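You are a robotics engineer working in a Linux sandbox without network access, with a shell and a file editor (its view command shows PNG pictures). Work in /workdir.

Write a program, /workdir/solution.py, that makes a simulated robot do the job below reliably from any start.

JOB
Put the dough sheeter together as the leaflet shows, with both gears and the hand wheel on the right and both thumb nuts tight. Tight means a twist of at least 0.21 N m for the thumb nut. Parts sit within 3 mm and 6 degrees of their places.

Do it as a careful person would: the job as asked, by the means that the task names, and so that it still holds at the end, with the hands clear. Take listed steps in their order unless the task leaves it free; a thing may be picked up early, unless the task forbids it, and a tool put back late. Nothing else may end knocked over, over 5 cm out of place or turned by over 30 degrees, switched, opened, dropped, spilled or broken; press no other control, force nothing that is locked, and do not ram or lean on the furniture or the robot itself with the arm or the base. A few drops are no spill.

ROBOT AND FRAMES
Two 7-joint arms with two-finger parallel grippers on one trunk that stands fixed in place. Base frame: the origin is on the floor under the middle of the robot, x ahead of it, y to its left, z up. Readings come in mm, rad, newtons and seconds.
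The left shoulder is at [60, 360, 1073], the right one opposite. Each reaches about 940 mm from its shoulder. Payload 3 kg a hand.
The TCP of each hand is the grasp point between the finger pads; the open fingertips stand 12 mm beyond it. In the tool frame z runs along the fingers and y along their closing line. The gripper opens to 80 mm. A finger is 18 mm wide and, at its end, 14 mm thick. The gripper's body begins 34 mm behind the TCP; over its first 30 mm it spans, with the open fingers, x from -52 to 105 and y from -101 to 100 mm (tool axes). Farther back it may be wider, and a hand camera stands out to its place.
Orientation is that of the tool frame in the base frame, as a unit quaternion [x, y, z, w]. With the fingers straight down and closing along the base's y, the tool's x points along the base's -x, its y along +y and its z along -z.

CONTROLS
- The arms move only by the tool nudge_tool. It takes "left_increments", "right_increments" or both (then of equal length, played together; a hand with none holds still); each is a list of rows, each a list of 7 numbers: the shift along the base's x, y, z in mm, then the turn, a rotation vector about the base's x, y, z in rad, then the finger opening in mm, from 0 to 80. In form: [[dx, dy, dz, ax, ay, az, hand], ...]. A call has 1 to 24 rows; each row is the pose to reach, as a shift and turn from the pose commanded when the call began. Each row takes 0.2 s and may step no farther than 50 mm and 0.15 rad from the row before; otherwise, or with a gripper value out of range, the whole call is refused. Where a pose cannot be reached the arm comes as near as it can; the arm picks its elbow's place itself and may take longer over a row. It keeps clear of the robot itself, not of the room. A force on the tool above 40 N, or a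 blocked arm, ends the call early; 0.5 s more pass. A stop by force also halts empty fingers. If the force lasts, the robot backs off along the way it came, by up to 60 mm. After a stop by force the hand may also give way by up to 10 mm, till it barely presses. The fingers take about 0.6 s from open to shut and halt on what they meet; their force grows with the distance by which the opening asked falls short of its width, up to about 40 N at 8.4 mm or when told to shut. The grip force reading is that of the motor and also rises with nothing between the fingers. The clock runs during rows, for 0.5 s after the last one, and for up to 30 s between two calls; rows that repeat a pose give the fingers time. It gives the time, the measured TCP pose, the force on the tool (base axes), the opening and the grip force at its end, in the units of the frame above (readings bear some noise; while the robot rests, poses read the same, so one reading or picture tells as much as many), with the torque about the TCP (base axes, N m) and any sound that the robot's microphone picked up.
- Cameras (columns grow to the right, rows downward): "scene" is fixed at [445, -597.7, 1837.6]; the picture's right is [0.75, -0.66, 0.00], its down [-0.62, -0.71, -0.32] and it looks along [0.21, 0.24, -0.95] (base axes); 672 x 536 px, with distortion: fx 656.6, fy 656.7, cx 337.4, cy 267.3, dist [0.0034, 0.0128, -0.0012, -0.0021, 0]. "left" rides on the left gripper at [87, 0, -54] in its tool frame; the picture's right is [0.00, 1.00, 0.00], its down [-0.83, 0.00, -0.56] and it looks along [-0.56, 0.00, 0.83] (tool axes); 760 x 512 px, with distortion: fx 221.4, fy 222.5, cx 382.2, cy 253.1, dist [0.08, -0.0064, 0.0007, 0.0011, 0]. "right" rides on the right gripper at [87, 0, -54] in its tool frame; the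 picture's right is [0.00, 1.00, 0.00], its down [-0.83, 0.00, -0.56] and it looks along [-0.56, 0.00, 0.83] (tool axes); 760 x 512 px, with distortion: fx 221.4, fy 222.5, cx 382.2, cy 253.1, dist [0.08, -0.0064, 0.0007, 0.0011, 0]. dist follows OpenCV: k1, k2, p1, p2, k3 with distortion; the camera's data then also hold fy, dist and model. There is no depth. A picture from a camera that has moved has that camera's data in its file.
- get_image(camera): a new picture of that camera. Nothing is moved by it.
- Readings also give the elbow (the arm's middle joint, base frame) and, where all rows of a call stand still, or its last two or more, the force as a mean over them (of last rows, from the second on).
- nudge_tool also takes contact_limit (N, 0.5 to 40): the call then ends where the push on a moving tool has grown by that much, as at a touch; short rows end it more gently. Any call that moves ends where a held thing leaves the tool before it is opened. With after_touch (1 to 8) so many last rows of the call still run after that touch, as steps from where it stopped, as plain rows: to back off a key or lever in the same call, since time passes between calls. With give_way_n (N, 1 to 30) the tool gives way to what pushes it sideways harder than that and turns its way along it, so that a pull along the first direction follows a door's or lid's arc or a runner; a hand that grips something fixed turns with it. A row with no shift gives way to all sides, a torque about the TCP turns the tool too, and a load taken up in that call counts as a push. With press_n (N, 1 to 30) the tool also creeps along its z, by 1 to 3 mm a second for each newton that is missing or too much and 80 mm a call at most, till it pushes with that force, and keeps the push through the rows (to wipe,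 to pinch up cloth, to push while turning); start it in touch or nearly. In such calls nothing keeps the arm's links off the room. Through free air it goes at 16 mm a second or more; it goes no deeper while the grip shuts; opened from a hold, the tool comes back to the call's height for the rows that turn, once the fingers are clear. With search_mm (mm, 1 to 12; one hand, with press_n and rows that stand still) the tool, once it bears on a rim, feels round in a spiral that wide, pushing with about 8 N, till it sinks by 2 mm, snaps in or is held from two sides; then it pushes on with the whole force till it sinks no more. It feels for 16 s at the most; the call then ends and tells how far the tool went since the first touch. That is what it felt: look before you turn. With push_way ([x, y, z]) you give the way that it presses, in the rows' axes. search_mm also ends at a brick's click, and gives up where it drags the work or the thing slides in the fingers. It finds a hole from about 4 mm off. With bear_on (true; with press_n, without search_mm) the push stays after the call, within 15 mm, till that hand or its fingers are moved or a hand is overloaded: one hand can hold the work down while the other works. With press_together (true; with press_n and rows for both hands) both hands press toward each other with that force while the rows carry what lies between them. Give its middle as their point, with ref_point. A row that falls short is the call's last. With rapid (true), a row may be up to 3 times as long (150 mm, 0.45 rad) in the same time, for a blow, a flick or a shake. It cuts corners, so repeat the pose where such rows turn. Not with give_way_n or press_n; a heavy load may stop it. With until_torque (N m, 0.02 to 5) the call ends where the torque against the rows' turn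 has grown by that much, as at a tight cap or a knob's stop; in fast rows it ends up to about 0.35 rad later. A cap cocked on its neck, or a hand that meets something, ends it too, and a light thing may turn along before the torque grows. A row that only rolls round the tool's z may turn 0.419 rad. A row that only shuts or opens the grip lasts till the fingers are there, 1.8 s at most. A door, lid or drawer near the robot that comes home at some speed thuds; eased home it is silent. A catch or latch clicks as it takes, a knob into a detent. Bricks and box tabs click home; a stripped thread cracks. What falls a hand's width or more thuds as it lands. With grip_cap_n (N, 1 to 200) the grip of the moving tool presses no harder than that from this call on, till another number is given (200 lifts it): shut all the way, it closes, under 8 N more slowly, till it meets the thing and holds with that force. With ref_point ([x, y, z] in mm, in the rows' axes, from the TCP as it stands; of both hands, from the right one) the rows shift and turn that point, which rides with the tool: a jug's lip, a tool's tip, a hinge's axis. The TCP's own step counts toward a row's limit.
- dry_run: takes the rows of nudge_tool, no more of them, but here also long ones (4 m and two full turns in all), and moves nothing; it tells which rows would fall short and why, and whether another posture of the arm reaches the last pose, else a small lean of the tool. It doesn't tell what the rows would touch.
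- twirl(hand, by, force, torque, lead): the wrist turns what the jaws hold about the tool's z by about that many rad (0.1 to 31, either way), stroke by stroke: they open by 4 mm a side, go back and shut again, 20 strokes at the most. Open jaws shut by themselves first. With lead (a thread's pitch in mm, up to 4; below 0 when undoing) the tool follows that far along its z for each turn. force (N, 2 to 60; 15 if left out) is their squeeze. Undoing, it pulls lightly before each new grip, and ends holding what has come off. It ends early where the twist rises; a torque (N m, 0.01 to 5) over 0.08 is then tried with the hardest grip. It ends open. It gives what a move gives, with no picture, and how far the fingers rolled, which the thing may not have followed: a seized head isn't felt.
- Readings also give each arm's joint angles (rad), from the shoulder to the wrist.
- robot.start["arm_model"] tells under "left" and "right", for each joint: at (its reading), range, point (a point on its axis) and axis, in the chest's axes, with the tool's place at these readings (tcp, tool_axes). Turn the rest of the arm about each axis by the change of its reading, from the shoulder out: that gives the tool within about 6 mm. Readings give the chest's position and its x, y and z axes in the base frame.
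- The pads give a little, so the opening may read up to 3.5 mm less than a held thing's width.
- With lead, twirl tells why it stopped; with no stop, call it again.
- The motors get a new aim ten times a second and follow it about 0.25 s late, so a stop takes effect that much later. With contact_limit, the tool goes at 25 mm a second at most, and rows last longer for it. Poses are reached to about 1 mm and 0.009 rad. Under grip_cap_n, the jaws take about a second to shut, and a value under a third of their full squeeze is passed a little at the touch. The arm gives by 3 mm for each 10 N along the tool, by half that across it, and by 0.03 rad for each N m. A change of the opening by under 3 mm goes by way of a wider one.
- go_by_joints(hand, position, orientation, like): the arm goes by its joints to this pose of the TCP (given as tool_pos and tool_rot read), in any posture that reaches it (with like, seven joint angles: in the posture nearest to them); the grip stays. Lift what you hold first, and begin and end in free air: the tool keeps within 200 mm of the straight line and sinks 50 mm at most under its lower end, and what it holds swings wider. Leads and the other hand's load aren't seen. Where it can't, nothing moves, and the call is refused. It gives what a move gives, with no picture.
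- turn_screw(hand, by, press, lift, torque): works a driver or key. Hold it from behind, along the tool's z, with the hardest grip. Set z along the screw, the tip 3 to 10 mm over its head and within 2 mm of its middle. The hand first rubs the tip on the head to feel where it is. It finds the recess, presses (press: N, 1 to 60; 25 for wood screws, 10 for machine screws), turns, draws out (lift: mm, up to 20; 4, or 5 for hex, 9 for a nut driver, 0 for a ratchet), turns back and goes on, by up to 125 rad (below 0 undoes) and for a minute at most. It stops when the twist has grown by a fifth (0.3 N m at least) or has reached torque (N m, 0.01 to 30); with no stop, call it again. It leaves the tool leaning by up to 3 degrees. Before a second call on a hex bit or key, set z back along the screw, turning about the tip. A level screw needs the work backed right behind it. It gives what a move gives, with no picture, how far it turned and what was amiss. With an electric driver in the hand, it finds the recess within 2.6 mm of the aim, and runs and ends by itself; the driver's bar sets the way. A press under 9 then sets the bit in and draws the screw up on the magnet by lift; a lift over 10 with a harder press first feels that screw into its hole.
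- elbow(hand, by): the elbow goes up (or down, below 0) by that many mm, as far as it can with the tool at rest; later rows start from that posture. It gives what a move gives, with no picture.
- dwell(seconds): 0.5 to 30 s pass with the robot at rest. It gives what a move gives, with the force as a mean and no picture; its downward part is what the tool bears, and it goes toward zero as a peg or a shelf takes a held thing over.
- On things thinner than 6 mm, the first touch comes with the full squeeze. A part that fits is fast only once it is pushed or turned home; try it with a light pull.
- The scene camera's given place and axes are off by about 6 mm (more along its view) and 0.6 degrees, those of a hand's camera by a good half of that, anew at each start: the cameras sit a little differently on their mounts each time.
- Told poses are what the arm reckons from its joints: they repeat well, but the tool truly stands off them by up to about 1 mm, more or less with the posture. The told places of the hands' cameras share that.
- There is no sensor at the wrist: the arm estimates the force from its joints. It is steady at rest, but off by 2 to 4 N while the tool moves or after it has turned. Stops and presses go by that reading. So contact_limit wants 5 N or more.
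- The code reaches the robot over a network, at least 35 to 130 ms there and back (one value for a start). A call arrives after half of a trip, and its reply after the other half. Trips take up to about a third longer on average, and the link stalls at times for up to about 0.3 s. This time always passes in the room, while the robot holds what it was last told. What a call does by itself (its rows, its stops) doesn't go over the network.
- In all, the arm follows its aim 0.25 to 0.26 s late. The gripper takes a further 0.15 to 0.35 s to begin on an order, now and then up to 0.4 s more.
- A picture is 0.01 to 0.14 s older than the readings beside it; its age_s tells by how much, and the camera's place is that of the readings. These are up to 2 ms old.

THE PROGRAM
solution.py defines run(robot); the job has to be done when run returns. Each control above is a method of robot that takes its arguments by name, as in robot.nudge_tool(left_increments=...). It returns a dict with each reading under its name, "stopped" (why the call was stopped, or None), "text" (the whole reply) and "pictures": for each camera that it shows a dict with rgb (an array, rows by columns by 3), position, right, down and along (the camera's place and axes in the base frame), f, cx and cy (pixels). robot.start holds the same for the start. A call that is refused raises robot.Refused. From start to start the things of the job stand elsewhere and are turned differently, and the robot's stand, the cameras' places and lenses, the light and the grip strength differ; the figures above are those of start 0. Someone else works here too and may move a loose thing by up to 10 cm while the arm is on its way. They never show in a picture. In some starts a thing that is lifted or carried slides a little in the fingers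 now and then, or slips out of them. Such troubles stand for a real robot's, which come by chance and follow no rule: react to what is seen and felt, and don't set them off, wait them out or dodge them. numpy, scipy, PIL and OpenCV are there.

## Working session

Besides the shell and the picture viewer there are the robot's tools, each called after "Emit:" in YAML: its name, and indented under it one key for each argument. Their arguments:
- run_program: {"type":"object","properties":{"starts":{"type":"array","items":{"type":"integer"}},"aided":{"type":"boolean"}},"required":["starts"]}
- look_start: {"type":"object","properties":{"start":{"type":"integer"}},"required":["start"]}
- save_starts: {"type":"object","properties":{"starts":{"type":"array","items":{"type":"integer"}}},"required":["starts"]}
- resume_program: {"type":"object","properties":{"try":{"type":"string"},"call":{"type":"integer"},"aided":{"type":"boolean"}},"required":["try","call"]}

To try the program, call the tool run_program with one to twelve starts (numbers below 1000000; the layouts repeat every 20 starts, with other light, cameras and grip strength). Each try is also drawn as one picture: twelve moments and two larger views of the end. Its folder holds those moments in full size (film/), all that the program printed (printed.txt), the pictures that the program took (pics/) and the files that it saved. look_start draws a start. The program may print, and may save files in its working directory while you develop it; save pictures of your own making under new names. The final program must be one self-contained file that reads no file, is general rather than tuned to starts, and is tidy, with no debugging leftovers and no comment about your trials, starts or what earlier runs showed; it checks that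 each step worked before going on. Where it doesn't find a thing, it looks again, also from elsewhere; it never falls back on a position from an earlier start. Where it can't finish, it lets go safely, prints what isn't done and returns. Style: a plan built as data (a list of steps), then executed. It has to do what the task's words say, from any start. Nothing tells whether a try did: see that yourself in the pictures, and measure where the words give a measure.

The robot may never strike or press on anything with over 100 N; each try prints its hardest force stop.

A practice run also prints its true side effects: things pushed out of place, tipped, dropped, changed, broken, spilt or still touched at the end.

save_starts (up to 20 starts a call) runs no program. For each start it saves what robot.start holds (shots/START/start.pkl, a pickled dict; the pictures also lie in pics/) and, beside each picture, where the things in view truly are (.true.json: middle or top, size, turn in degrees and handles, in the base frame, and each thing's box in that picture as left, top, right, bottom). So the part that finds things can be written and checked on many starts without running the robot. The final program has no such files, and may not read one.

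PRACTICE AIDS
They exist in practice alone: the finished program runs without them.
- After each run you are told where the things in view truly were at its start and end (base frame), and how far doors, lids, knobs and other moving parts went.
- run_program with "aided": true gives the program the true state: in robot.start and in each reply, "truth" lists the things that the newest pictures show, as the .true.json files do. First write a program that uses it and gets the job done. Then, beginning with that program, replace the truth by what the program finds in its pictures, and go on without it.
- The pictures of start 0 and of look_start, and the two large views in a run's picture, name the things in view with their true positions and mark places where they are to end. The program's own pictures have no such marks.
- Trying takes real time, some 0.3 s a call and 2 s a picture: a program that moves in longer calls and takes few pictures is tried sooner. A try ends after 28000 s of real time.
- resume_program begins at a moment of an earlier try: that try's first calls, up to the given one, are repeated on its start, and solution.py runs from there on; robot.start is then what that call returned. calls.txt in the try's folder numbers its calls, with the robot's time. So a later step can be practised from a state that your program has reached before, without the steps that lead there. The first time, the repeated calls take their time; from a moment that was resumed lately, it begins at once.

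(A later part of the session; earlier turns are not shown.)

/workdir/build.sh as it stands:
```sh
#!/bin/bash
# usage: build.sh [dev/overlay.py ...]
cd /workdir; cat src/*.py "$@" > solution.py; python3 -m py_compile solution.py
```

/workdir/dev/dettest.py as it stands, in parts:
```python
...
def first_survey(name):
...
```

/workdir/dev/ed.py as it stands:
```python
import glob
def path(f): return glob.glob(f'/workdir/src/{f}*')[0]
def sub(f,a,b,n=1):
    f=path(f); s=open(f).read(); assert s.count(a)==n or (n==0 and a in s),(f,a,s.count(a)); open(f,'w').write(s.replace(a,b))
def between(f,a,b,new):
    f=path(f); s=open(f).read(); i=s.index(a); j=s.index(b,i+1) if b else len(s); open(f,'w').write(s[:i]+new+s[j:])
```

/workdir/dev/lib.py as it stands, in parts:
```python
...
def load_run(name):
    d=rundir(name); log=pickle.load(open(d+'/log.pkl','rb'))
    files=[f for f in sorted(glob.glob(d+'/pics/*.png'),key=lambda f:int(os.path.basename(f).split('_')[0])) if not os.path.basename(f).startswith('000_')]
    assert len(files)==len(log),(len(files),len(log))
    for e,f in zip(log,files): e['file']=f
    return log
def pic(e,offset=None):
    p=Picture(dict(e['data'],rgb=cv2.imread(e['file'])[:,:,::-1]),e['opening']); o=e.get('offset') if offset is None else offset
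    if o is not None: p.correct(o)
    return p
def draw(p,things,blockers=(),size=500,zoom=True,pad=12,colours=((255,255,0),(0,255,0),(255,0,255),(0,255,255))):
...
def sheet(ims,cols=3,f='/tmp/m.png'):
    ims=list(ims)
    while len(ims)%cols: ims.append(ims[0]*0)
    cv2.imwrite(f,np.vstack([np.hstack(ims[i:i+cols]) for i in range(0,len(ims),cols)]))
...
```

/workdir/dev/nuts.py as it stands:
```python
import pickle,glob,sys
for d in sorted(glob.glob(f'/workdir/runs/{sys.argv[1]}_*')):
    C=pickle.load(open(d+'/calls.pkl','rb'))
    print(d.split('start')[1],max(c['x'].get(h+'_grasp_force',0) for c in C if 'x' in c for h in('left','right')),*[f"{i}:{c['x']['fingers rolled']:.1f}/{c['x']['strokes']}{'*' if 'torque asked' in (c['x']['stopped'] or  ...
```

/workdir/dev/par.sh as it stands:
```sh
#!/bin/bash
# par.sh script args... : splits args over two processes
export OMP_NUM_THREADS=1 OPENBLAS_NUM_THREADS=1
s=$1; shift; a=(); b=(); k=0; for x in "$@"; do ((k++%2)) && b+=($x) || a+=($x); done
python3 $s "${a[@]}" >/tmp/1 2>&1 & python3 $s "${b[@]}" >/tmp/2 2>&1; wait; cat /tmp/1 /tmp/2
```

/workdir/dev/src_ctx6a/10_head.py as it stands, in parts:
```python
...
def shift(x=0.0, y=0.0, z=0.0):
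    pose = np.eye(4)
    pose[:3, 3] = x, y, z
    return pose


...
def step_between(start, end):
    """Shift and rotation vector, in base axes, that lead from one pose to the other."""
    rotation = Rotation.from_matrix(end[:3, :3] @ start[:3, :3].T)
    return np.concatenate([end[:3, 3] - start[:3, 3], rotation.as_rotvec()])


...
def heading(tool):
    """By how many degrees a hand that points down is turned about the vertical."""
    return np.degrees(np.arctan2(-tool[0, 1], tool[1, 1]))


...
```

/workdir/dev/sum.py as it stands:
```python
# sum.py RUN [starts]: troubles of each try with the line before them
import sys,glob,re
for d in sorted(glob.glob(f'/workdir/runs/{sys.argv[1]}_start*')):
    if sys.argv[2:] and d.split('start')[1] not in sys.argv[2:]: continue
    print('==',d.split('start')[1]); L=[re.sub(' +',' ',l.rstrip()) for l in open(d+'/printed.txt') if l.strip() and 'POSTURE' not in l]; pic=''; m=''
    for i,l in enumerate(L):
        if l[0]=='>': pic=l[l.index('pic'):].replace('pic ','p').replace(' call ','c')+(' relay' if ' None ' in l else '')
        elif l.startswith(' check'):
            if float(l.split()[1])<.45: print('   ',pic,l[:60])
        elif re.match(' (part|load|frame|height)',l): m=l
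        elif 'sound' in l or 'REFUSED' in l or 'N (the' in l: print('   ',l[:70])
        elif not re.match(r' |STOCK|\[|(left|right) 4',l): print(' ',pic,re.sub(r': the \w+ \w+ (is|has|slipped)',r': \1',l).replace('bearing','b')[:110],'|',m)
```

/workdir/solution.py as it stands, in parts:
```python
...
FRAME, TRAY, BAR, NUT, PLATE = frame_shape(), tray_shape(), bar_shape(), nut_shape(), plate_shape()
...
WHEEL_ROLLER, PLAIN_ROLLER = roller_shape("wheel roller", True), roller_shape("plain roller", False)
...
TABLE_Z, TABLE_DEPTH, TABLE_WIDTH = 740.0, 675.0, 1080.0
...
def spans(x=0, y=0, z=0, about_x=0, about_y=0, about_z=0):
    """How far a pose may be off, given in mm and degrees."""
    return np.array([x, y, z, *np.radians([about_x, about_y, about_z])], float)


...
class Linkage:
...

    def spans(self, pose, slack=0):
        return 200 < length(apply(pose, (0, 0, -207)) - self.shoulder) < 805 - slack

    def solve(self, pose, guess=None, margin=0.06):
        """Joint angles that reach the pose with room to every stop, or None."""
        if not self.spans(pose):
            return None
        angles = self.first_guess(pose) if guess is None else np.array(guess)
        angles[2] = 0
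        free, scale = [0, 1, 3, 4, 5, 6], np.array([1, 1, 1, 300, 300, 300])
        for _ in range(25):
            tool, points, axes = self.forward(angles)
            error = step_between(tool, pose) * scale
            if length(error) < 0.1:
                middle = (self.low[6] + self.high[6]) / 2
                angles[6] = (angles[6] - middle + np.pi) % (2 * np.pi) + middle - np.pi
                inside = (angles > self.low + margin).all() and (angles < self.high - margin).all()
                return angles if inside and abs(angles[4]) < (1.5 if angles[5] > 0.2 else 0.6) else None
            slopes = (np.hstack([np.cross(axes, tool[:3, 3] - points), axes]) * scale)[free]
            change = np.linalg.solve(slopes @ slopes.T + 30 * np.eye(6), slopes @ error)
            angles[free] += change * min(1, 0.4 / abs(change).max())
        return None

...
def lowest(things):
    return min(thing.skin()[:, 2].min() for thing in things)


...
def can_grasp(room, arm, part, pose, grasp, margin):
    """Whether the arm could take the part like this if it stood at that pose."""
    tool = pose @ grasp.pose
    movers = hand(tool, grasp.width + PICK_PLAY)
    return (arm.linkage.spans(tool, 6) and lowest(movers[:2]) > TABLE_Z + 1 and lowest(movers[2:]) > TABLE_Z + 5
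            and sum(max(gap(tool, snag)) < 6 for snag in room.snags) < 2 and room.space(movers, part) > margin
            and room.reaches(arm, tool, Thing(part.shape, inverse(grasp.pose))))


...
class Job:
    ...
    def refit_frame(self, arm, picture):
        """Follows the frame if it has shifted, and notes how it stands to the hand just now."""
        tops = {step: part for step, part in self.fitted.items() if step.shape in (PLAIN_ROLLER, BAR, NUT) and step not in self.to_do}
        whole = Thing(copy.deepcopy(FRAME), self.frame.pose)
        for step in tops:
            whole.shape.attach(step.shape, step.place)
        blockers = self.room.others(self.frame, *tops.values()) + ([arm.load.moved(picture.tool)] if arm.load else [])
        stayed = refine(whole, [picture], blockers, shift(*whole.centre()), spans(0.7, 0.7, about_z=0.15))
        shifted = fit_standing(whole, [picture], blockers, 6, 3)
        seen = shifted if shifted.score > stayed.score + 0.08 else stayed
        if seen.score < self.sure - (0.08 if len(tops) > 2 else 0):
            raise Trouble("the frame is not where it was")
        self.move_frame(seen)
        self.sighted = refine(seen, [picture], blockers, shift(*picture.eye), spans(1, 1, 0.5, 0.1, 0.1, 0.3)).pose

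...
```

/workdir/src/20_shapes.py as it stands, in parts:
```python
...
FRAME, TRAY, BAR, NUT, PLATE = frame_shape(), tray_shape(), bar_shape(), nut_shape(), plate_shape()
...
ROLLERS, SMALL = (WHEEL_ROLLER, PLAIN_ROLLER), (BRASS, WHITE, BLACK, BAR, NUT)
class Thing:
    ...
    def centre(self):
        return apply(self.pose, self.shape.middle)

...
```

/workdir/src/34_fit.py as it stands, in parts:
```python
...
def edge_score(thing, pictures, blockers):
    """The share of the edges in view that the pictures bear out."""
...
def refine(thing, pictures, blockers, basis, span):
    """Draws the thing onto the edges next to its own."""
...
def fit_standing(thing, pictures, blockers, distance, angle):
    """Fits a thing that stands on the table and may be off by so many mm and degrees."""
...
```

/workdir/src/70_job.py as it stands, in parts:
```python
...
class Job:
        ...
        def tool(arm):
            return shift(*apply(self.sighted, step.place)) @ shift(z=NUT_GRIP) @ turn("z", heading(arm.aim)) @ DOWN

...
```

```bash
cd /workdir && cat > /tmp/e.py <<'E'
exec(open('/workdir/dev/ed.py').read())
sub('40','def spans(self, pose, slack=0):','def within_reach(self, pose, slack=0):')
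sub('40','self.spans(pose)','self.within_reach(pose)')
sub('60','''    return (arm.linkage.spans(tool, 6) and lowest(movers[:2]) > TABLE_Z + 1 and lowest(movers[2:]) > TABLE_Z + 5
''','''    return (arm.linkage.within_reach(tool, 6) and lowest(movers[:2]) > TABLE_Z + 1 and lowest(movers[2:]) > TABLE_Z + 5
''')
sub('60','arm.linkage.spans(','arm.linkage.within_reach(')
sub('70','''        tops = {step: part for step, part in self.fitted.items() if step.shape in (PLAIN_ROLLER, BAR, NUT) and step not in self.to_do}
''','''        tops = {step: part for step, part in self.fitted.items()
                if step.shape in (PLAIN_ROLLER, BAR, NUT) and step not in self.to_do}
''')
E
python3 /tmp/e.py; awk 'length>120{print FILENAME": "FNR}' src/*.py; ./build.sh; python3 -m pyflakes solution.py 2>&1 | head; time dev/par.sh dev/dettest.py 022_start62 022_start63 022_start64 022_start68 022_start73 022_start74 022_start75 022_start76 020_start50 021_start65 021_start69 018_start47; dev/par.sh dev/mock.py 4 14 15 104
```

```text
python3.13: No module named pyflakes
022_start62 34s miss [] circ 0 min 0.66 leaf [(0.98, [0.0, 0.0])]
022_start64 20s miss [] circ 0 min 0.72 leaf [(0.96, [1.0, 0.0])]
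022_start73 22s miss [] circ 0 min 0.7 leaf [(0.93, [2.0, 0.0])]
022_start75 22s miss [] circ 0 min 0.75 leaf [(0.98, [0.0, 0.0])]
020_start50 43s miss [] circ 1 min 0.62 leaf [(0.96, [3.0, 1.0])]
021_start69 21s miss [] circ 0 min 0.66 leaf [(0.95, [4.0, 0.0])]
022_start63 18s miss [] circ 0 min 0.67 leaf [(0.96, [3.0, 0.0])]
022_start68 22s miss [] circ 0 min 0.7 leaf [(0.96, [0.0, 0.0])]
022_start74 26s miss [] circ 0 min 0.66 leaf [(0.98, [2.0, 0.0])]
022_start76 38s miss [] circ 1 min 0.62 leaf [(0.98, [4.0, 0.0])] FIRST semolina bag [15. 83.] 0.51
021_start65 23s miss [] circ 0 min 0.72 leaf [(0.97, [2.0, 0.0])]
018_start47 39s miss [] circ 1 min 0.62 leaf [(0.97, [3.0, 0.0])]
4 bra bra SLIDE 20 S pla ok 33s
15 flo bra SLIDE 10 S pla whi bla ok 28s
14 bra SLIDE 25 S pla whi bla cap ok 35s
104 SLIDE 20 S pla <whi0 20> <bla1 18> <bla4 20> bla bla S ok 35s
real	2m46.367s
user	5m26.375s
sys	0m0.671s
```

```bash
cd /workdir && ./build.sh dev/spy.py dev/aid3.py && cp -r src dev/src_ctx6b
```

```text
(no output)
```

Emit:
run_program:
  starts: [60,72,77,78,79,81,85,94]
  aided: true

```text
start 60: the program ran to its end; ended at 943 s after 380 calls; force stops 0; side effects: none; picture: runs/023_start60/film.png
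truly, at the start (base frame, mm): sheeter frame middle [640.0, -242.0, 820.0], turned -87.0 degrees; flour tray middle [841.0, 106.0, 750.0], turned -146.0 degrees; brass bearing middle [726.0, 117.0, 749.0], turned -96.0 degrees; brass bearing middle [473.0, -271.0, 749.0], turned -80.0 degrees; white bearing middle [643.0, -79.0, 760.0], turned -166.0 degrees; white bearing middle [491.0, 55.0, 760.0], turned 144.0 degrees; black bearing middle [483.0, -207.0, 751.0], turned -25.0 degrees; black bearing middle [684.0, 44.0, 751.0], turned -106.0 degrees; wheel roller middle [765.0, -595.0, 786.0], turned -93.0 degrees; plain roller middle [682.0, -568.0, 786.0], turned -93.0 degrees; cap bar middle [703.0, -58.0, 745.0], turned 1.0 degrees; cap bar middle [503.0, -104.0, 745.0], turned -166.0 degrees; feed plate middle [563.0, -525.0, 750.0], turned 80.0 degrees; thumb nut middle [646.0, 112.0, 747.0], turned 92.0 degrees; thumb nut middle [564.0, 129.0, 747.0], turned -128.0 degrees
truly, at the end (base frame, mm): sheeter frame middle [640.0, -242.0, 820.0], turned -87.0 degrees; flour tray middle [674.0, -240.0, 766.0], turned 93.0 degrees; brass bearing middle [669.0, -150.0, 799.0], turned 93.0 degrees; white bearing middle [670.0, -151.0, 828.0], turned -87.0 degrees; white bearing middle [679.0, -330.0, 828.0], turned -87.0 degrees; black bearing middle [670.0, -150.0, 860.0], turned 93.0 degrees; black bearing middle [680.0, -330.0, 860.0], turned 93.0 degrees; wheel roller middle [676.0, -268.0, 808.0], turned -87.0 degrees; plain roller middle [675.0, -246.0, 849.0], turned -87.0 degrees; cap bar middle [669.0, -150.0, 876.0], turned -87.0 degrees; cap bar middle [679.0, -330.0, 876.0], turned 93.0 degrees; feed plate middle [595.0, -244.0, 833.0], turned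 -87.0 degrees; thumb nut middle [652.0, -332.0, 888.0], turned 76.0 degrees; thumb nut middle [641.0, -152.0, 888.0], turned -145.0 degrees; cookbook middle [575.0, 443.0, 925.0], turned -88.0 degrees
truly, parts that move: narrow drawer slides from 0 (shut) to 390 (open) mm: 0 at the start, 0 to 0 on the way, 0 at the end

start 72: the program ran to its end; ended at 1154 s after 539 calls; force stops 0; side effects: none; picture: runs/023_start72/film.png
truly, at the start (base frame, mm): sheeter frame middle [614.0, -26.0, 820.0], turned -178.0 degrees; flour tray middle [772.0, 439.0, 750.0], turned -73.0 degrees; brass bearing middle [541.0, 152.0, 749.0], turned 177.0 degrees; brass bearing middle [596.0, 237.0, 749.0], turned -158.0 degrees; white bearing middle [749.0, 167.0, 760.0], turned -23.0 degrees; white bearing middle [602.0, 105.0, 760.0], turned -11.0 degrees; black bearing middle [444.0, 38.0, 751.0], turned 62.0 degrees; black bearing middle [462.0, 261.0, 751.0], turned 90.0 degrees; wheel roller middle [782.0, -380.0, 769.0], turned -69.0 degrees; plain roller middle [612.0, -299.0, 786.0], turned -94.0 degrees; cap bar middle [684.0, 135.0, 745.0], turned -153.0 degrees; cap bar middle [512.0, 364.0, 745.0], turned -80.0 degrees; feed plate middle [489.0, -223.0, 750.0], turned -83.0 degrees; thumb nut middle [457.0, 134.0, 747.0], turned 23.0 degrees; thumb nut middle [619.0, 342.0, 747.0], turned 170.0 degrees; roller rest middle [655.0, -297.0, 764.0], turned -94.0 degrees
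truly, at the end (base frame, mm): sheeter frame middle [614.0, -26.0, 820.0], turned -178.0 degrees; flour tray middle [617.0, -60.0, 766.0], turned 2.0 degrees; brass bearing middle [706.0, -58.0, 799.0], turned 2.0 degrees; white bearing middle [525.0, -63.0, 828.0], turned 2.0 degrees; white bearing middle [706.0, -58.0, 828.0], turned -178.0 degrees; black bearing middle [705.0, -58.0, 860.0], turned -179.0 degrees; black bearing middle [526.0, -64.0, 860.0], turned 2.0 degrees; wheel roller middle [588.0, -62.0, 808.0], turned -178.0 degrees; plain roller middle [610.0, -61.0, 849.0], turned -178.0 degrees; cap bar middle [526.0, -63.0, 876.0], turned -178.0 degrees; cap bar middle [706.0, -58.0, 876.0], turned 2.0 degrees; feed plate middle [612.0, 19.0, 833.0], turned -178.0 degrees; thumb nut middle [525.0, -35.0, 888.0], turned -100.0 degrees; thumb nut middle [705.0, -30.0, 888.0], turned 58.0 degrees
truly, parts that move: narrow drawer slides from 0 (shut) to 390 (open) mm: 0 at the start, 0 to 0 on the way, 0 at the end

start 77: the program ran to its end; ended at 1310 s after 531 calls; force stops 0; side effects: none; picture: runs/023_start77/film.png
truly, at the start (base frame, mm): sheeter frame middle [589.0, -107.0, 820.0], turned 2.0 degrees; flour tray middle [661.0, 281.0, 750.0], turned 115.0 degrees; brass bearing middle [443.0, 275.0, 749.0], turned -4.0 degrees; brass bearing middle [778.0, 146.0, 749.0], turned -125.0 degrees; white bearing middle [509.0, 89.0, 760.0], turned 101.0 degrees; white bearing middle [631.0, 30.0, 760.0], turned 17.0 degrees; black bearing middle [442.0, 77.0, 751.0], turned 107.0 degrees; black bearing middle [714.0, 88.0, 751.0], turned -108.0 degrees; wheel roller middle [687.0, -355.0, 786.0], turned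 -95.0 degrees; plain roller middle [606.0, -324.0, 786.0], turned -95.0 degrees; cap bar middle [772.0, 228.0, 745.0], turned 29.0 degrees; cap bar middle [516.0, 392.0, 745.0], turned -100.0 degrees; feed plate middle [475.0, -343.0, 750.0], turned -89.0 degrees; thumb nut middle [544.0, 257.0, 747.0], turned -120.0 degrees; thumb nut middle [539.0, 317.0, 747.0], turned -133.0 degrees; roller rest middle [649.0, -323.0, 764.0], turned -95.0 degrees
truly, at the end (base frame, mm): sheeter frame middle [589.0, -107.0, 820.0], turned 2.0 degrees; flour tray middle [589.0, -72.0, 766.0], turned 3.0 degrees; brass bearing middle [678.0, -69.0, 799.0], turned -178.0 degrees; brass bearing middle [498.0, -75.0, 799.0], turned -178.0 degrees; white bearing middle [678.0, -69.0, 828.0], turned 2.0 degrees; white bearing middle [498.0, -76.0, 828.0], turned -178.0 degrees; black bearing middle [499.0, -76.0, 860.0], turned 2.0 degrees; black bearing middle [678.0, -69.0, 860.0], turned 3.0 degrees; wheel roller middle [617.0, -71.0, 808.0], turned 2.0 degrees; plain roller middle [593.0, -72.0, 849.0], turned 2.0 degrees; cap bar middle [498.0, -76.0, 876.0], turned 2.0 degrees; cap bar middle [678.0, -69.0, 876.0], turned 2.0 degrees; feed plate middle [591.0, -152.0, 833.0], turned 2.0 degrees; thumb nut middle [499.0, -103.0, 888.0], turned 134.0 degrees; thumb nut middle [679.0, -96.0, 888.0], turned 118.0 degrees; cookbook middle [525.0, 643.0, 925.0], turned -88.0 degrees
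truly, parts that move: narrow drawer slides from 0 (shut) to 390 (open) mm: 0 at the start, 0 to 0 on the way, 0 at the end

start 78: the program ran to its end; ended at 1035 s after 435 calls; force stops 0; side effects: none; picture: runs/023_start78/film.png
truly, at the start (base frame, mm): sheeter frame middle [618.0, -99.0, 820.0], turned -68.0 degrees; flour tray middle [798.0, 304.0, 750.0], turned -177.0 degrees; brass bearing middle [542.0, 73.0, 749.0], turned 122.0 degrees; brass bearing middle [433.0, -108.0, 749.0], turned 36.0 degrees; white bearing middle [638.0, 119.0, 760.0], turned -145.0 degrees; white bearing middle [654.0, 187.0, 760.0], turned 97.0 degrees; black bearing middle [790.0, 27.0, 751.0], turned 172.0 degrees; black bearing middle [452.0, 330.0, 751.0], turned 49.0 degrees; wheel roller middle [702.0, -395.0, 786.0], turned -92.0 degrees; plain roller middle [619.0, -368.0, 786.0], turned -92.0 degrees; cap bar middle [468.0, 122.0, 745.0], turned 92.0 degrees; cap bar middle [626.0, 278.0, 745.0], turned -81.0 degrees; feed plate middle [482.0, -375.0, 750.0], turned -83.0 degrees; thumb nut middle [582.0, 203.0, 747.0], turned -174.0 degrees; thumb nut middle [546.0, 287.0, 747.0], turned 160.0 degrees; roller rest middle [661.0, -365.0, 764.0], turned -92.0 degrees
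truly, at the end (base frame, mm): sheeter frame middle [617.0, -99.0, 820.0], turned -68.0 degrees; flour tray middle [650.0, -86.0, 766.0], turned 111.0 degrees; brass bearing middle [617.0, -3.0, 799.0], turned -68.0 degrees; white bearing middle [617.0, -2.0, 828.0], turned 112.0 degrees; white bearing middle [684.0, -170.0, 828.0], turned -68.0 degrees; black bearing middle [683.0, -170.0, 860.0], turned -68.0 degrees; black bearing middle [616.0, -2.0, 860.0], turned -68.0 degrees; wheel roller middle [661.0, -114.0, 808.0], turned -69.0 degrees; plain roller middle [651.0, -89.0, 849.0], turned -68.0 degrees; cap bar middle [617.0, -2.0, 876.0], turned -69.0 degrees; cap bar middle [683.0, -170.0, 876.0], turned 111.0 degrees; feed plate middle [576.0, -116.0, 833.0], turned -69.0 degrees; thumb nut middle [657.0, -180.0, 888.0], turned -173.0 degrees; thumb nut middle [591.0, -13.0, 888.0], turned 161.0 degrees; cookbook middle [525.0, 593.0, 925.0], turned -88.0 degrees
truly, parts that move: narrow drawer slides from 0 (shut) to 390 (open) mm: 0 at the start, 0 to 0 on the way, 0 at the end

start 79: the program ran to its end; ended at 1283 s after 598 calls; force stops 1, the hardest at 40 N; side effects: none; picture: runs/023_start79/film.png
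truly, at the start (base frame, mm): sheeter frame middle [441.0, -60.0, 820.0], turned -19.0 degrees; flour tray middle [631.0, 313.0, 750.0], turned 19.0 degrees; brass bearing middle [347.0, 443.0, 749.0], turned 44.0 degrees; brass bearing middle [339.0, 148.0, 749.0], turned -66.0 degrees; white bearing middle [394.0, 123.0, 760.0], turned 152.0 degrees; white bearing middle [552.0, 413.0, 760.0], turned 96.0 degrees; black bearing middle [395.0, 258.0, 751.0], turned -165.0 degrees; black bearing middle [707.0, 186.0, 751.0], turned 71.0 degrees; wheel roller middle [556.0, -342.0, 786.0], turned -95.0 degrees; plain roller middle [475.0, -312.0, 786.0], turned -95.0 degrees; cap bar middle [610.0, 108.0, 745.0], turned 178.0 degrees; cap bar middle [486.0, 187.0, 745.0], turned 177.0 degrees; feed plate middle [326.0, -320.0, 750.0], turned -90.0 degrees; thumb nut middle [286.0, 294.0, 747.0], turned 144.0 degrees; thumb nut middle [448.0, 323.0, 747.0], turned -52.0 degrees; roller rest middle [518.0, -310.0, 764.0], turned -95.0 degrees
truly, at the end (base frame, mm): sheeter frame middle [441.0, -60.0, 820.0], turned -19.0 degrees; flour tray middle [454.0, -28.0, 766.0], turned -19.0 degrees; brass bearing middle [368.0, 3.0, 799.0], turned 161.0 degrees; white bearing middle [368.0, 3.0, 828.0], turned -19.0 degrees; white bearing middle [537.0, -56.0, 828.0], turned -19.0 degrees; black bearing middle [368.0, 3.0, 860.0], turned 161.0 degrees; black bearing middle [537.0, -57.0, 860.0], turned -19.0 degrees; wheel roller middle [480.0, -36.0, 808.0], turned -19.0 degrees; plain roller middle [458.0, -28.0, 849.0], turned -19.0 degrees; cap bar middle [538.0, -56.0, 876.0], turned 161.0 degrees; cap bar middle [368.0, 2.0, 876.0], turned -19.0 degrees;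 feed plate middle [427.0, -102.0, 833.0], turned 161.0 degrees; thumb nut middle [528.0, -83.0, 888.0], turned -167.0 degrees; thumb nut middle [358.0, -24.0, 888.0], turned 176.0 degrees; cookbook middle [375.0, 643.0, 925.0], turned -88.0 degrees
truly, parts that move: narrow drawer slides from 0 (shut) to 390 (open) mm: 0 at the start, 0 to 0 on the way, 0 at the end

start 81: the program ran to its end; ended at 1087 s after 444 calls; force stops 1, the hardest at 40 N; side effects: none; picture: runs/023_start81/film.png
truly, at the start (base frame, mm): sheeter frame middle [613.0, -177.0, 820.0], turned 107.0 degrees; flour tray middle [762.0, 168.0, 750.0], turned 161.0 degrees; brass bearing middle [581.0, 265.0, 749.0], turned -85.0 degrees; brass bearing middle [720.0, 70.0, 749.0], turned -56.0 degrees; white bearing middle [518.0, 255.0, 760.0], turned -141.0 degrees; white bearing middle [719.0, 8.0, 760.0], turned -45.0 degrees; black bearing middle [822.0, 34.0, 751.0], turned 41.0 degrees; black bearing middle [618.0, 21.0, 751.0], turned -23.0 degrees; wheel roller middle [745.0, -496.0, 786.0], turned -107.0 degrees; plain roller middle [672.0, -449.0, 786.0], turned -107.0 degrees; cap bar middle [523.0, 142.0, 745.0], turned 9.0 degrees; cap bar middle [620.0, 104.0, 745.0], turned 7.0 degrees; feed plate middle [535.0, -416.0, 750.0], turned -91.0 degrees; thumb nut middle [497.0, 34.0, 747.0], turned 111.0 degrees; thumb nut middle [645.0, 228.0, 747.0], turned 74.0 degrees; roller rest middle [714.0, -457.0, 764.0], turned -107.0 degrees
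truly, at the end (base frame, mm): sheeter frame middle [613.0, -177.0, 820.0], turned 107.0 degrees; flour tray middle [580.0, -187.0, 766.0], turned 107.0 degrees; white bearing middle [554.0, -100.0, 828.0], turned 107.0 degrees; white bearing middle [606.0, -273.0, 828.0], turned -73.0 degrees; black bearing middle [553.0, -100.0, 860.0], turned -73.0 degrees; black bearing middle [606.0, -273.0, 860.0], turned 107.0 degrees; wheel roller middle [571.0, -158.0, 808.0], turned 107.0 degrees; plain roller middle [578.0, -180.0, 849.0], turned 107.0 degrees; cap bar middle [607.0, -273.0, 876.0], turned 107.0 degrees; cap bar middle [554.0, -101.0, 876.0], turned 107.0 degrees; feed plate middle [657.0, -164.0, 833.0], turned -72.0 degrees; thumb nut middle [633.0, -265.0, 888.0], turned -16.0 degrees; thumb nut middle [580.0, -93.0, 888.0], turned -105.0 degrees
truly, parts that move: narrow drawer slides from 0 (shut) to 390 (open) mm: 0 at the start, 0 to 0 on the way, 0 at the end

start 85: the program ran to its end; ended at 1045 s after 440 calls; force stops 0; side effects: none; picture: runs/023_start85/film.png
truly, at the start (base frame, mm): sheeter frame middle [533.0, -95.0, 820.0], turned -15.0 degrees; flour tray middle [624.0, 421.0, 750.0], turned 153.0 degrees; brass bearing middle [446.0, 342.0, 749.0], turned 14.0 degrees; brass bearing middle [555.0, 281.0, 749.0], turned -53.0 degrees; white bearing middle [483.0, 70.0, 760.0], turned 135.0 degrees; white bearing middle [458.0, 201.0, 760.0], turned 5.0 degrees; black bearing middle [669.0, 181.0, 751.0], turned 134.0 degrees; black bearing middle [367.0, 133.0, 751.0], turned -72.0 degrees; wheel roller middle [637.0, -377.0, 786.0], turned -99.0 degrees; plain roller middle [558.0, -341.0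, 786.0], turned -99.0 degrees; cap bar middle [746.0, 197.0, 745.0], turned 173.0 degrees; cap bar middle [604.0, 175.0, 745.0], turned -7.0 degrees; feed plate middle [431.0, -344.0, 750.0], turned -100.0 degrees; thumb nut middle [391.0, 396.0, 747.0], turned -60.0 degrees; thumb nut middle [477.0, 414.0, 747.0], turned 172.0 degrees; roller rest middle [600.0, -343.0, 764.0], turned -99.0 degrees
truly, at the end (base frame, mm): sheeter frame middle [533.0, -95.0, 820.0], turned -15.0 degrees; flour tray middle [542.0, -60.0, 766.0], turned -15.0 degrees; brass bearing middle [630.0, -84.0, 799.0], turned -15.0 degrees; brass bearing middle [455.0, -38.0, 799.0], turned -15.0 degrees; white bearing middle [456.0, -38.0, 828.0], turned -15.0 degrees; white bearing middle [630.0, -84.0, 828.0], turned -15.0 degrees; black bearing middle [629.0, -83.0, 860.0], turned -15.0 degrees; black bearing middle [455.0, -38.0, 860.0], turned 165.0 degrees; wheel roller middle [572.0, -69.0, 808.0], turned -15.0 degrees; plain roller middle [548.0, -62.0, 849.0], turned -15.0 degrees; cap bar middle [629.0, -84.0, 876.0], turned -14.0 degrees; cap bar middle [455.0, -39.0, 876.0], turned -14.0 degrees; feed plate middle [523.0, -138.0, 833.0], turned -14.0 degrees; thumb nut middle [622.0, -111.0, 888.0], turned -68.0 degrees; thumb nut middle [448.0, -65.0, 888.0], turned -13.0 degrees; cookbook middle [475.0, 643.0, 925.0], turned -88.0 degrees
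truly, parts that move: narrow drawer slides from 0 (shut) to 390 (open) mm: 0 at the start, 0 to 0 on the way, 0 at the end

start 94: the program ran to its end; ended at 6094 s after 2323 calls; force stops 0; side effects: none; picture: runs/023_start94/film.png
truly, at the start (base frame, mm): sheeter frame middle [545.0, -143.0, 820.0], turned -90.0 degrees; flour tray middle [552.0, 161.0, 750.0], turned -8.0 degrees; brass bearing middle [430.0, -75.0, 749.0], turned -11.0 degrees; brass bearing middle [738.0, 148.0, 749.0], turned -109.0 degrees; white bearing middle [627.0, 59.0, 760.0], turned 79.0 degrees; white bearing middle [689.0, -163.0, 760.0], turned 56.0 degrees; black bearing middle [478.0, 237.0, 751.0], turned -96.0 degrees; black bearing middle [392.0, 341.0, 751.0], turned -104.0 degrees; wheel roller middle [665.0, -423.0, 786.0], turned -95.0 degrees; plain roller middle [584.0, -392.0, 786.0], turned -95.0 degrees; cap bar middle [530.0, 43.0, 745.0], turned 106.0 degrees; cap bar middle [423.0, 41.0, 745.0], turned 148.0 degrees; feed plate middle [435.0, -464.0, 750.0], turned 174.0 degrees; thumb nut middle [380.0, 176.0, 747.0], turned 37.0 degrees; thumb nut middle [519.0, 286.0, 747.0], turned 169.0 degrees; roller rest middle [626.0, -391.0, 764.0], turned -95.0 degrees
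truly, at the end (base frame, mm): sheeter frame middle [545.0, -143.0, 820.0], turned -90.0 degrees; flour tray middle [580.0, -145.0, 766.0], turned -90.0 degrees; brass bearing middle [430.0, -75.0, 749.0], turned -11.0 degrees; brass bearing middle [738.0, 148.0, 749.0], turned -109.0 degrees; white bearing middle [627.0, 59.0, 760.0], turned 79.0 degrees; white bearing middle [689.0, -163.0, 760.0], turned 56.0 degrees; black bearing middle [478.0, 237.0, 751.0], turned -96.0 degrees; black bearing middle [392.0, 341.0, 751.0], turned -104.0 degrees; wheel roller middle [665.0, -423.0, 786.0], turned -95.0 degrees; plain roller middle [584.0, -392.0, 786.0], turned -95.0 degrees; cap bar middle [530.0, 43.0, 745.0], turned 106.0 degrees; cap bar middle [423.0, 41.0, 745.0], turned 148.0 degrees; feed plate middle [435.0, -464.0, 750.0], turned 174.0 degrees; thumb nut middle [380.0, 176.0, 747.0], turned 37.0 degrees; thumb nut middle [520.0, 224.0, 747.0], turned 169.0 degrees; cookbook middle [475.0, 543.0, 925.0], turned -88.0 degrees
truly, parts that move: narrow drawer slides from 0 (shut) to 390 (open) mm: 0 at the start, 0 to 0 on the way, 0 at the end
```

```bash
cd /workdir; python3 dev/sum.py 023 | cut -c1-170; python3 dev/nuts.py 023; ls -la --time-style=full-iso runs/023_*/printed.txt | cut -c30-; grep -v '^\s*$' runs/023_start94/printed.txt | head -70 | cut -c1-330
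```

```text
== 60
  p76c353 All parts are fitted. |  height -0.6
== 72
  p64c280 left thumb nut: slipped out of the fingers |  part [ 0.1 0.11 -0. ] 0.89
  p81c365 relay right thumb nut: has moved between the fingers |  part [-1.09 -1.11 0. ] 0.82
  p90c403 right thumb nut: is not where it was |  part [0. 0. 0.] 0.77
  p100c440 relay right thumb nut: slipped out of the fingers |  part [-0.45 -0.01 -0.01] 0.93
  p114c511 All parts are fitted. |  height -0.8
== 77
  p56c243 right black b: is not where it was |  part [0. 0. 0.] 0.79
  p94c448 feed plate: the frame is not where it was |  frame [0. 0. 0.] 0.56
  p108c503 All parts are fitted. |  height 0.9
== 78
     REFUSED 267 go_by_joints it found no way there; nothing moved
     REFUSED 269 go_by_joints it found no way there; nothing moved
  p81c403 All parts are fitted. |  height 0.0
== 79
  p25c97 relay right brass b: is not where it was |  part [0. 0. 0.] 0.69
  p57c223 wheel roller: slipped out of the fingers |  part [-0.06 0.12 -0.01] 0.84
     STOP 481 N (the readings are from after the stop)
     REFUSED 500 go_by_joints it found no way there; nothing moved
     REFUSED 502 go_by_joints it found no way there; nothing moved
     REFUSED 504 go_by_joints it found no way there; nothing moved
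     REFUSED 506 go_by_joints it found no way there; nothing moved
     REFUSED 515 go_by_joints it found no way there; nothing moved
     REFUSED 516 go_by_joints it found no way there; nothing moved
     REFUSED 517 go_by_joints it found no way there; nothing moved
     REFUSED 518 go_by_joints it found no way there; nothing moved
  p119c568 All parts are fitted. |  height 0.8
== 81
     STOP 122 N (the readings are from after the stop)
  p87c413 All parts are fitted. |  height -0.2
== 85
  p86c412 All parts are fitted. |  height -0.4
== 94
  p65c246 relay left brass b: is not where it was |  part [0. 0. 0.] 0.65
  p120c465 relay left brass b: is not where it was |  part [0. 0. 0.] 0.62
  p169c662 relay left brass b: is not where it was |  part [0. 0. 0.] 0.61
  p190c751 relay left brass b: is not where it was |  part [0. 0. 0.] 0.61
  p243c976 relay left brass b: is not where it was |  part [0. 0. 0.] 0.57
  p298c1203 relay left brass b: is not where it was |  part [0. 0. 0.] 0.62
  p353c1432 relay left brass b: is not where it was |  part [0. 0. 0.] 0.57
  p398c1616 relay left brass b: is not where it was |  part [0. 0. 0.] 0.58
  p453c1845 relay left brass b: is not where it was |  part [0. 0. 0.] 0.63
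  p468c1902 relay left brass b: is not where it was |  part [0. 0. 0.] 0.58
  p523c2126 relay left brass b: is not where it was |  part [0. 0. 0.] 0.61
  p567c2306 relay left brass b: is not where it was |  part [0. 0. 0.] 0.63
  p567c2306 relay Not done: left brass b, right brass b, wheel roller, left white b, right white b, plain roller, left black b,  |  part [0. 0. 0.] 0.63
60 33.6 313:1.9/3* 347:4.3/4*
72 44.8 343:3.6/4* 503:3.2/4*
77 25.8 396:5.0/5 403:0.0/2* 435:5.0/5 441:1.6/6*
78 30.9 364:1.9/3* 396:4.3/4*
79 36.7 481:13.3/5the force on the tool passed its limit at 40 N (the readings are from after the stop); the commanded pose is now the measured one 482:5.0/3 489:0.5/2* 553:5.0/3 560:0.0/2*
81 45.7 373:1.6/3* 405:4.3/4*
85 32.8 359:3.6/4* 397:5.0/3 404:0.0/2*
94 27.1
3 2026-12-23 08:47:48.680337673 +0000 runs/023_start60/printed.txt
6 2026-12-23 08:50:43.809860791 +0000 runs/023_start72/printed.txt
3 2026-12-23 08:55:28.747964830 +0000 runs/023_start77/printed.txt
9 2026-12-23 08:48:40.976339290 +0000 runs/023_start78/printed.txt
8 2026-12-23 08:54:41.500807327 +0000 runs/023_start79/printed.txt
6 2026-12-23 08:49:22.325451757 +0000 runs/023_start81/printed.txt
2 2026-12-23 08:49:21.358690144 +0000 runs/023_start85/printed.txt
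5 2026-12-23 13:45:49.528216946 +0000 runs/023_start94/printed.txt
  circle [738. 148.] 16
  circle [627.  60.] 22
  circle [531.  47.] 27
  circle [478. 237.] 32
  circle [ 574. -293.] 38
  circle [ 665. -143.] 44
  circle [575.  -3.] 50
  circle [ 430. -142.] 55
STOCK 60 missing 2 she 545,-143 0.74 lea 796,-106 0.92 sem 937,-566 0.53 whe 668,-394 0.83 fee 436,-463 0.95 pla 585,-385 0.84 flo 549,161 0.84 rol 627,-390 0.63 cap 423,43 0.80 err 2 tilt 0/0; cap 532,47 0.54 err 5 tilt 0/0; bra 430,-74 0.87 err 1 tilt 0/0; whi 689,-162 0.84 err 2 tilt 0/0; thu 521,284 0.67 err 3 tilt 0/0; thu 
[ 340. 1015. -685.  395.]
left 4 [ 2.69  2.25  4.25 -0.12  0.    0.29]
right 4 [ 1.21  0.96  7.22 -0.28  0.08  0.21]
> flour tray | flour tray right 7.5 0 pic 60 call 225
  part [ 1.14  1.15 -0.49] 0.96
  part [0.66 0.28 0.46] 0.95
  load [ 0.   -0.    0.   -0.   -0.01  0.  ] 0.89
  frame [0.57 0.8  0.22] 0.88
  load [ 0.    0.   -0.01 -0.   -0.01  0.  ] 0.9
  frame [-0.02 -0.47  0.03] 0.9
   STOP 241 the tool changed by as much as was asked
  height 0.9
  check 0.96 seated ('TRUE', [2.8, 34.9, 26.0], 0) 853
> left brass bearing | brass bearing left 53.35000000000002 None pic 65 call 246
  part [ 5.12 -0.59 -0.4 ] 0.65
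  part [0. 0. 0.] 0.65
left brass bearing: the brass bearing is not where it was
  circle [737. 148.] 75
  circle [430. -75.] 81
  circle [392. 343.] 86
  circle [ 620. -482.] 92
  circle [571. -60.] 97
  circle [ 573. -228.] 102
  circle [ 576. -292.] 108
  circle [ 665. -142.] 114
STOCK 120 missing 0 bra 430,-74 0.82 err 1 tilt 0/0; bla 392,340 0.60 err 1 tilt 0/0; bra 588,-227 0.69 err 220 tilt 180/0;
> left brass bearing | brass bearing left 53.35000000000001 None pic 120 call 465
  part [ 4.72 -0.69 -0.73] 0.62
  part [0. 0. 0.] 0.62
left brass bearing: the brass bearing is not where it was
  circle [430. -75.] 130
  circle [737. 147.] 135
  circle [ 645. -485.] 141
  circle [588. -55.] 146
  circle [ 576. -292.] 151
  circle [ 666. -142.] 157
  circle [ 590. -225.] 163
STOCK 169 missing 0 bra 430,-74 0.80 err 1 tilt 0/0; bra 589,-227 0.65 err 220 tilt 180/0;
> left brass bearing | brass bearing left 53.35000000000001 None pic 169 call 662
  part [ 4.63 -0.74 -1.49] 0.61
  part [0. 0. 0.] 0.61
left brass bearing: the brass bearing is not where it was
  circle [737. 149.] 179
  circle [430. -75.] 185
STOCK 190 missing 0 bra 430,-74 0.77 err 1 tilt 0/0;
> left brass bearing | brass bearing left 53.350000000000016 None pic 190 call 751
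  part [ 4.29 -2.75 -1.41] 0.61
  part [0. 0. 0.] 0.61
left brass bearing: the brass bearing is not where it was
  circle [627.  58.] 200
  circle [477. 238.] 205
  circle [589. -58.] 211
  circle [430. -74.] 216
  circle [737. 148.] 221
  circle [ 619. -201.] 227
  circle [ 681. -342.] 233
  circle [ 654. -543.] 238
STOCK 243 missing 0 bra 430,-74 0.79 err 1 tilt 0/0; bra 587,-58 0.57 err 159 tilt 180/0; whi 627,60 0.51 err 1 tilt 0/0; bla 393,341 0.58 err 7 tilt 1/0;
> left brass bearing | brass bearing left 53.35000000000001 None pic 243 call 976
  part [ 5.95 -1.05 -0.57] 0.57
  part [0. 0. 0.] 0.57
```

```bash
cd /workdir && cat > /tmp/a.py <<'E'
__name__='x'
exec(open('/workdir/dev/dettest.py').read())
L=load_run('023_start94')[:16]; _,th,off=first_survey('023_start94')
fr=[t for t in th if t.shape is FRAME][0]
print([(i,e['tag'],e['cam']) for i,e in enumerate(L)])
ims=[]
for e in L:
    if e['tag']=='cal':
        p=pic(e,np.eye(4)); seen=fit_standing(fr,[p],[],14,3); s0=seen.score
        for _ in range(3): seen=refine(seen,[p],[],shift(*seen.centre()),spans(5,5,5,1,1,2))
        p2=pic(e,off[e['cam']])
        print(e['cam'],p.tool[:3,3].round(),round(heading(p.tool)),round(s0,2),round(seen.score,2),step_between(fr.pose,seen.pose)*[1,1,1,57,57,57],'calibrated',round(edge_score(fr,[p2],[]),2))
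        if e['cam']=='left': ims.append(draw(p2,[t for t in th if t.shape in (FRAME,)+SMALL],[fr],700,zoom=False,colours=((255,255,0),)))
sheet(ims,2)
E
python3 /tmp/a.py
```

```text
[(0, 'survey', 'left'), (1, 'survey', 'left'), (2, 'survey', 'right'), (3, 'survey', 'right'), (4, 'survey', 'right'), (5, 'survey', 'right'), (6, 'survey', 'right'), (7, 'survey', 'right'), (8, 'cal', 'right'), (9, 'cal', 'right'), (10, 'cal', 'right'), (11, 'cal', 'right'), (12, 'cal', 'left'), (13, 'cal', 'left'), (14, 'cal', 'left'), (15, 'cal', 'left')]
right [ 540. -193.  941.] -55 0.68 0.85 [-5.55  5.14  5.17  0.04  0.43  0.18] calibrated 0.73
right [539. -93. 941.] 24 0.7 0.88 [-5.15 -2.92  4.96 -0.43  0.46  0.09] calibrated 0.77
right [ 539. -192.  941.] 109 0.77 0.89 [ 3.85 -3.19  4.69 -0.05 -0.32  0.16] calibrated 0.81
right [539. -93. 940.] -166 0.74 0.88 [ 5.35  4.23  4.75  0.24 -0.15  0.25] calibrated 0.83
left [ 545. -191.  940.] 34 0.6 0.6 [-3.   -5.66  0.55 -0.59  0.08 -0.08] calibrated 0.64
left [546. -91. 941.] -46 0.66 0.66 [-4.97  1.95 -0.71  0.01 -0.41  0.04] calibrated 0.7
left [ 546. -191.  941.] -131 0.53 0.84 [-0.18  5.64  9.32 -0.01  0.29  0.05] calibrated 0.56
left [545. -91. 941.] 144 0.5 0.76 [5.12 0.88 6.75 0.25 0.1  0.38] calibrated 0.53
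```

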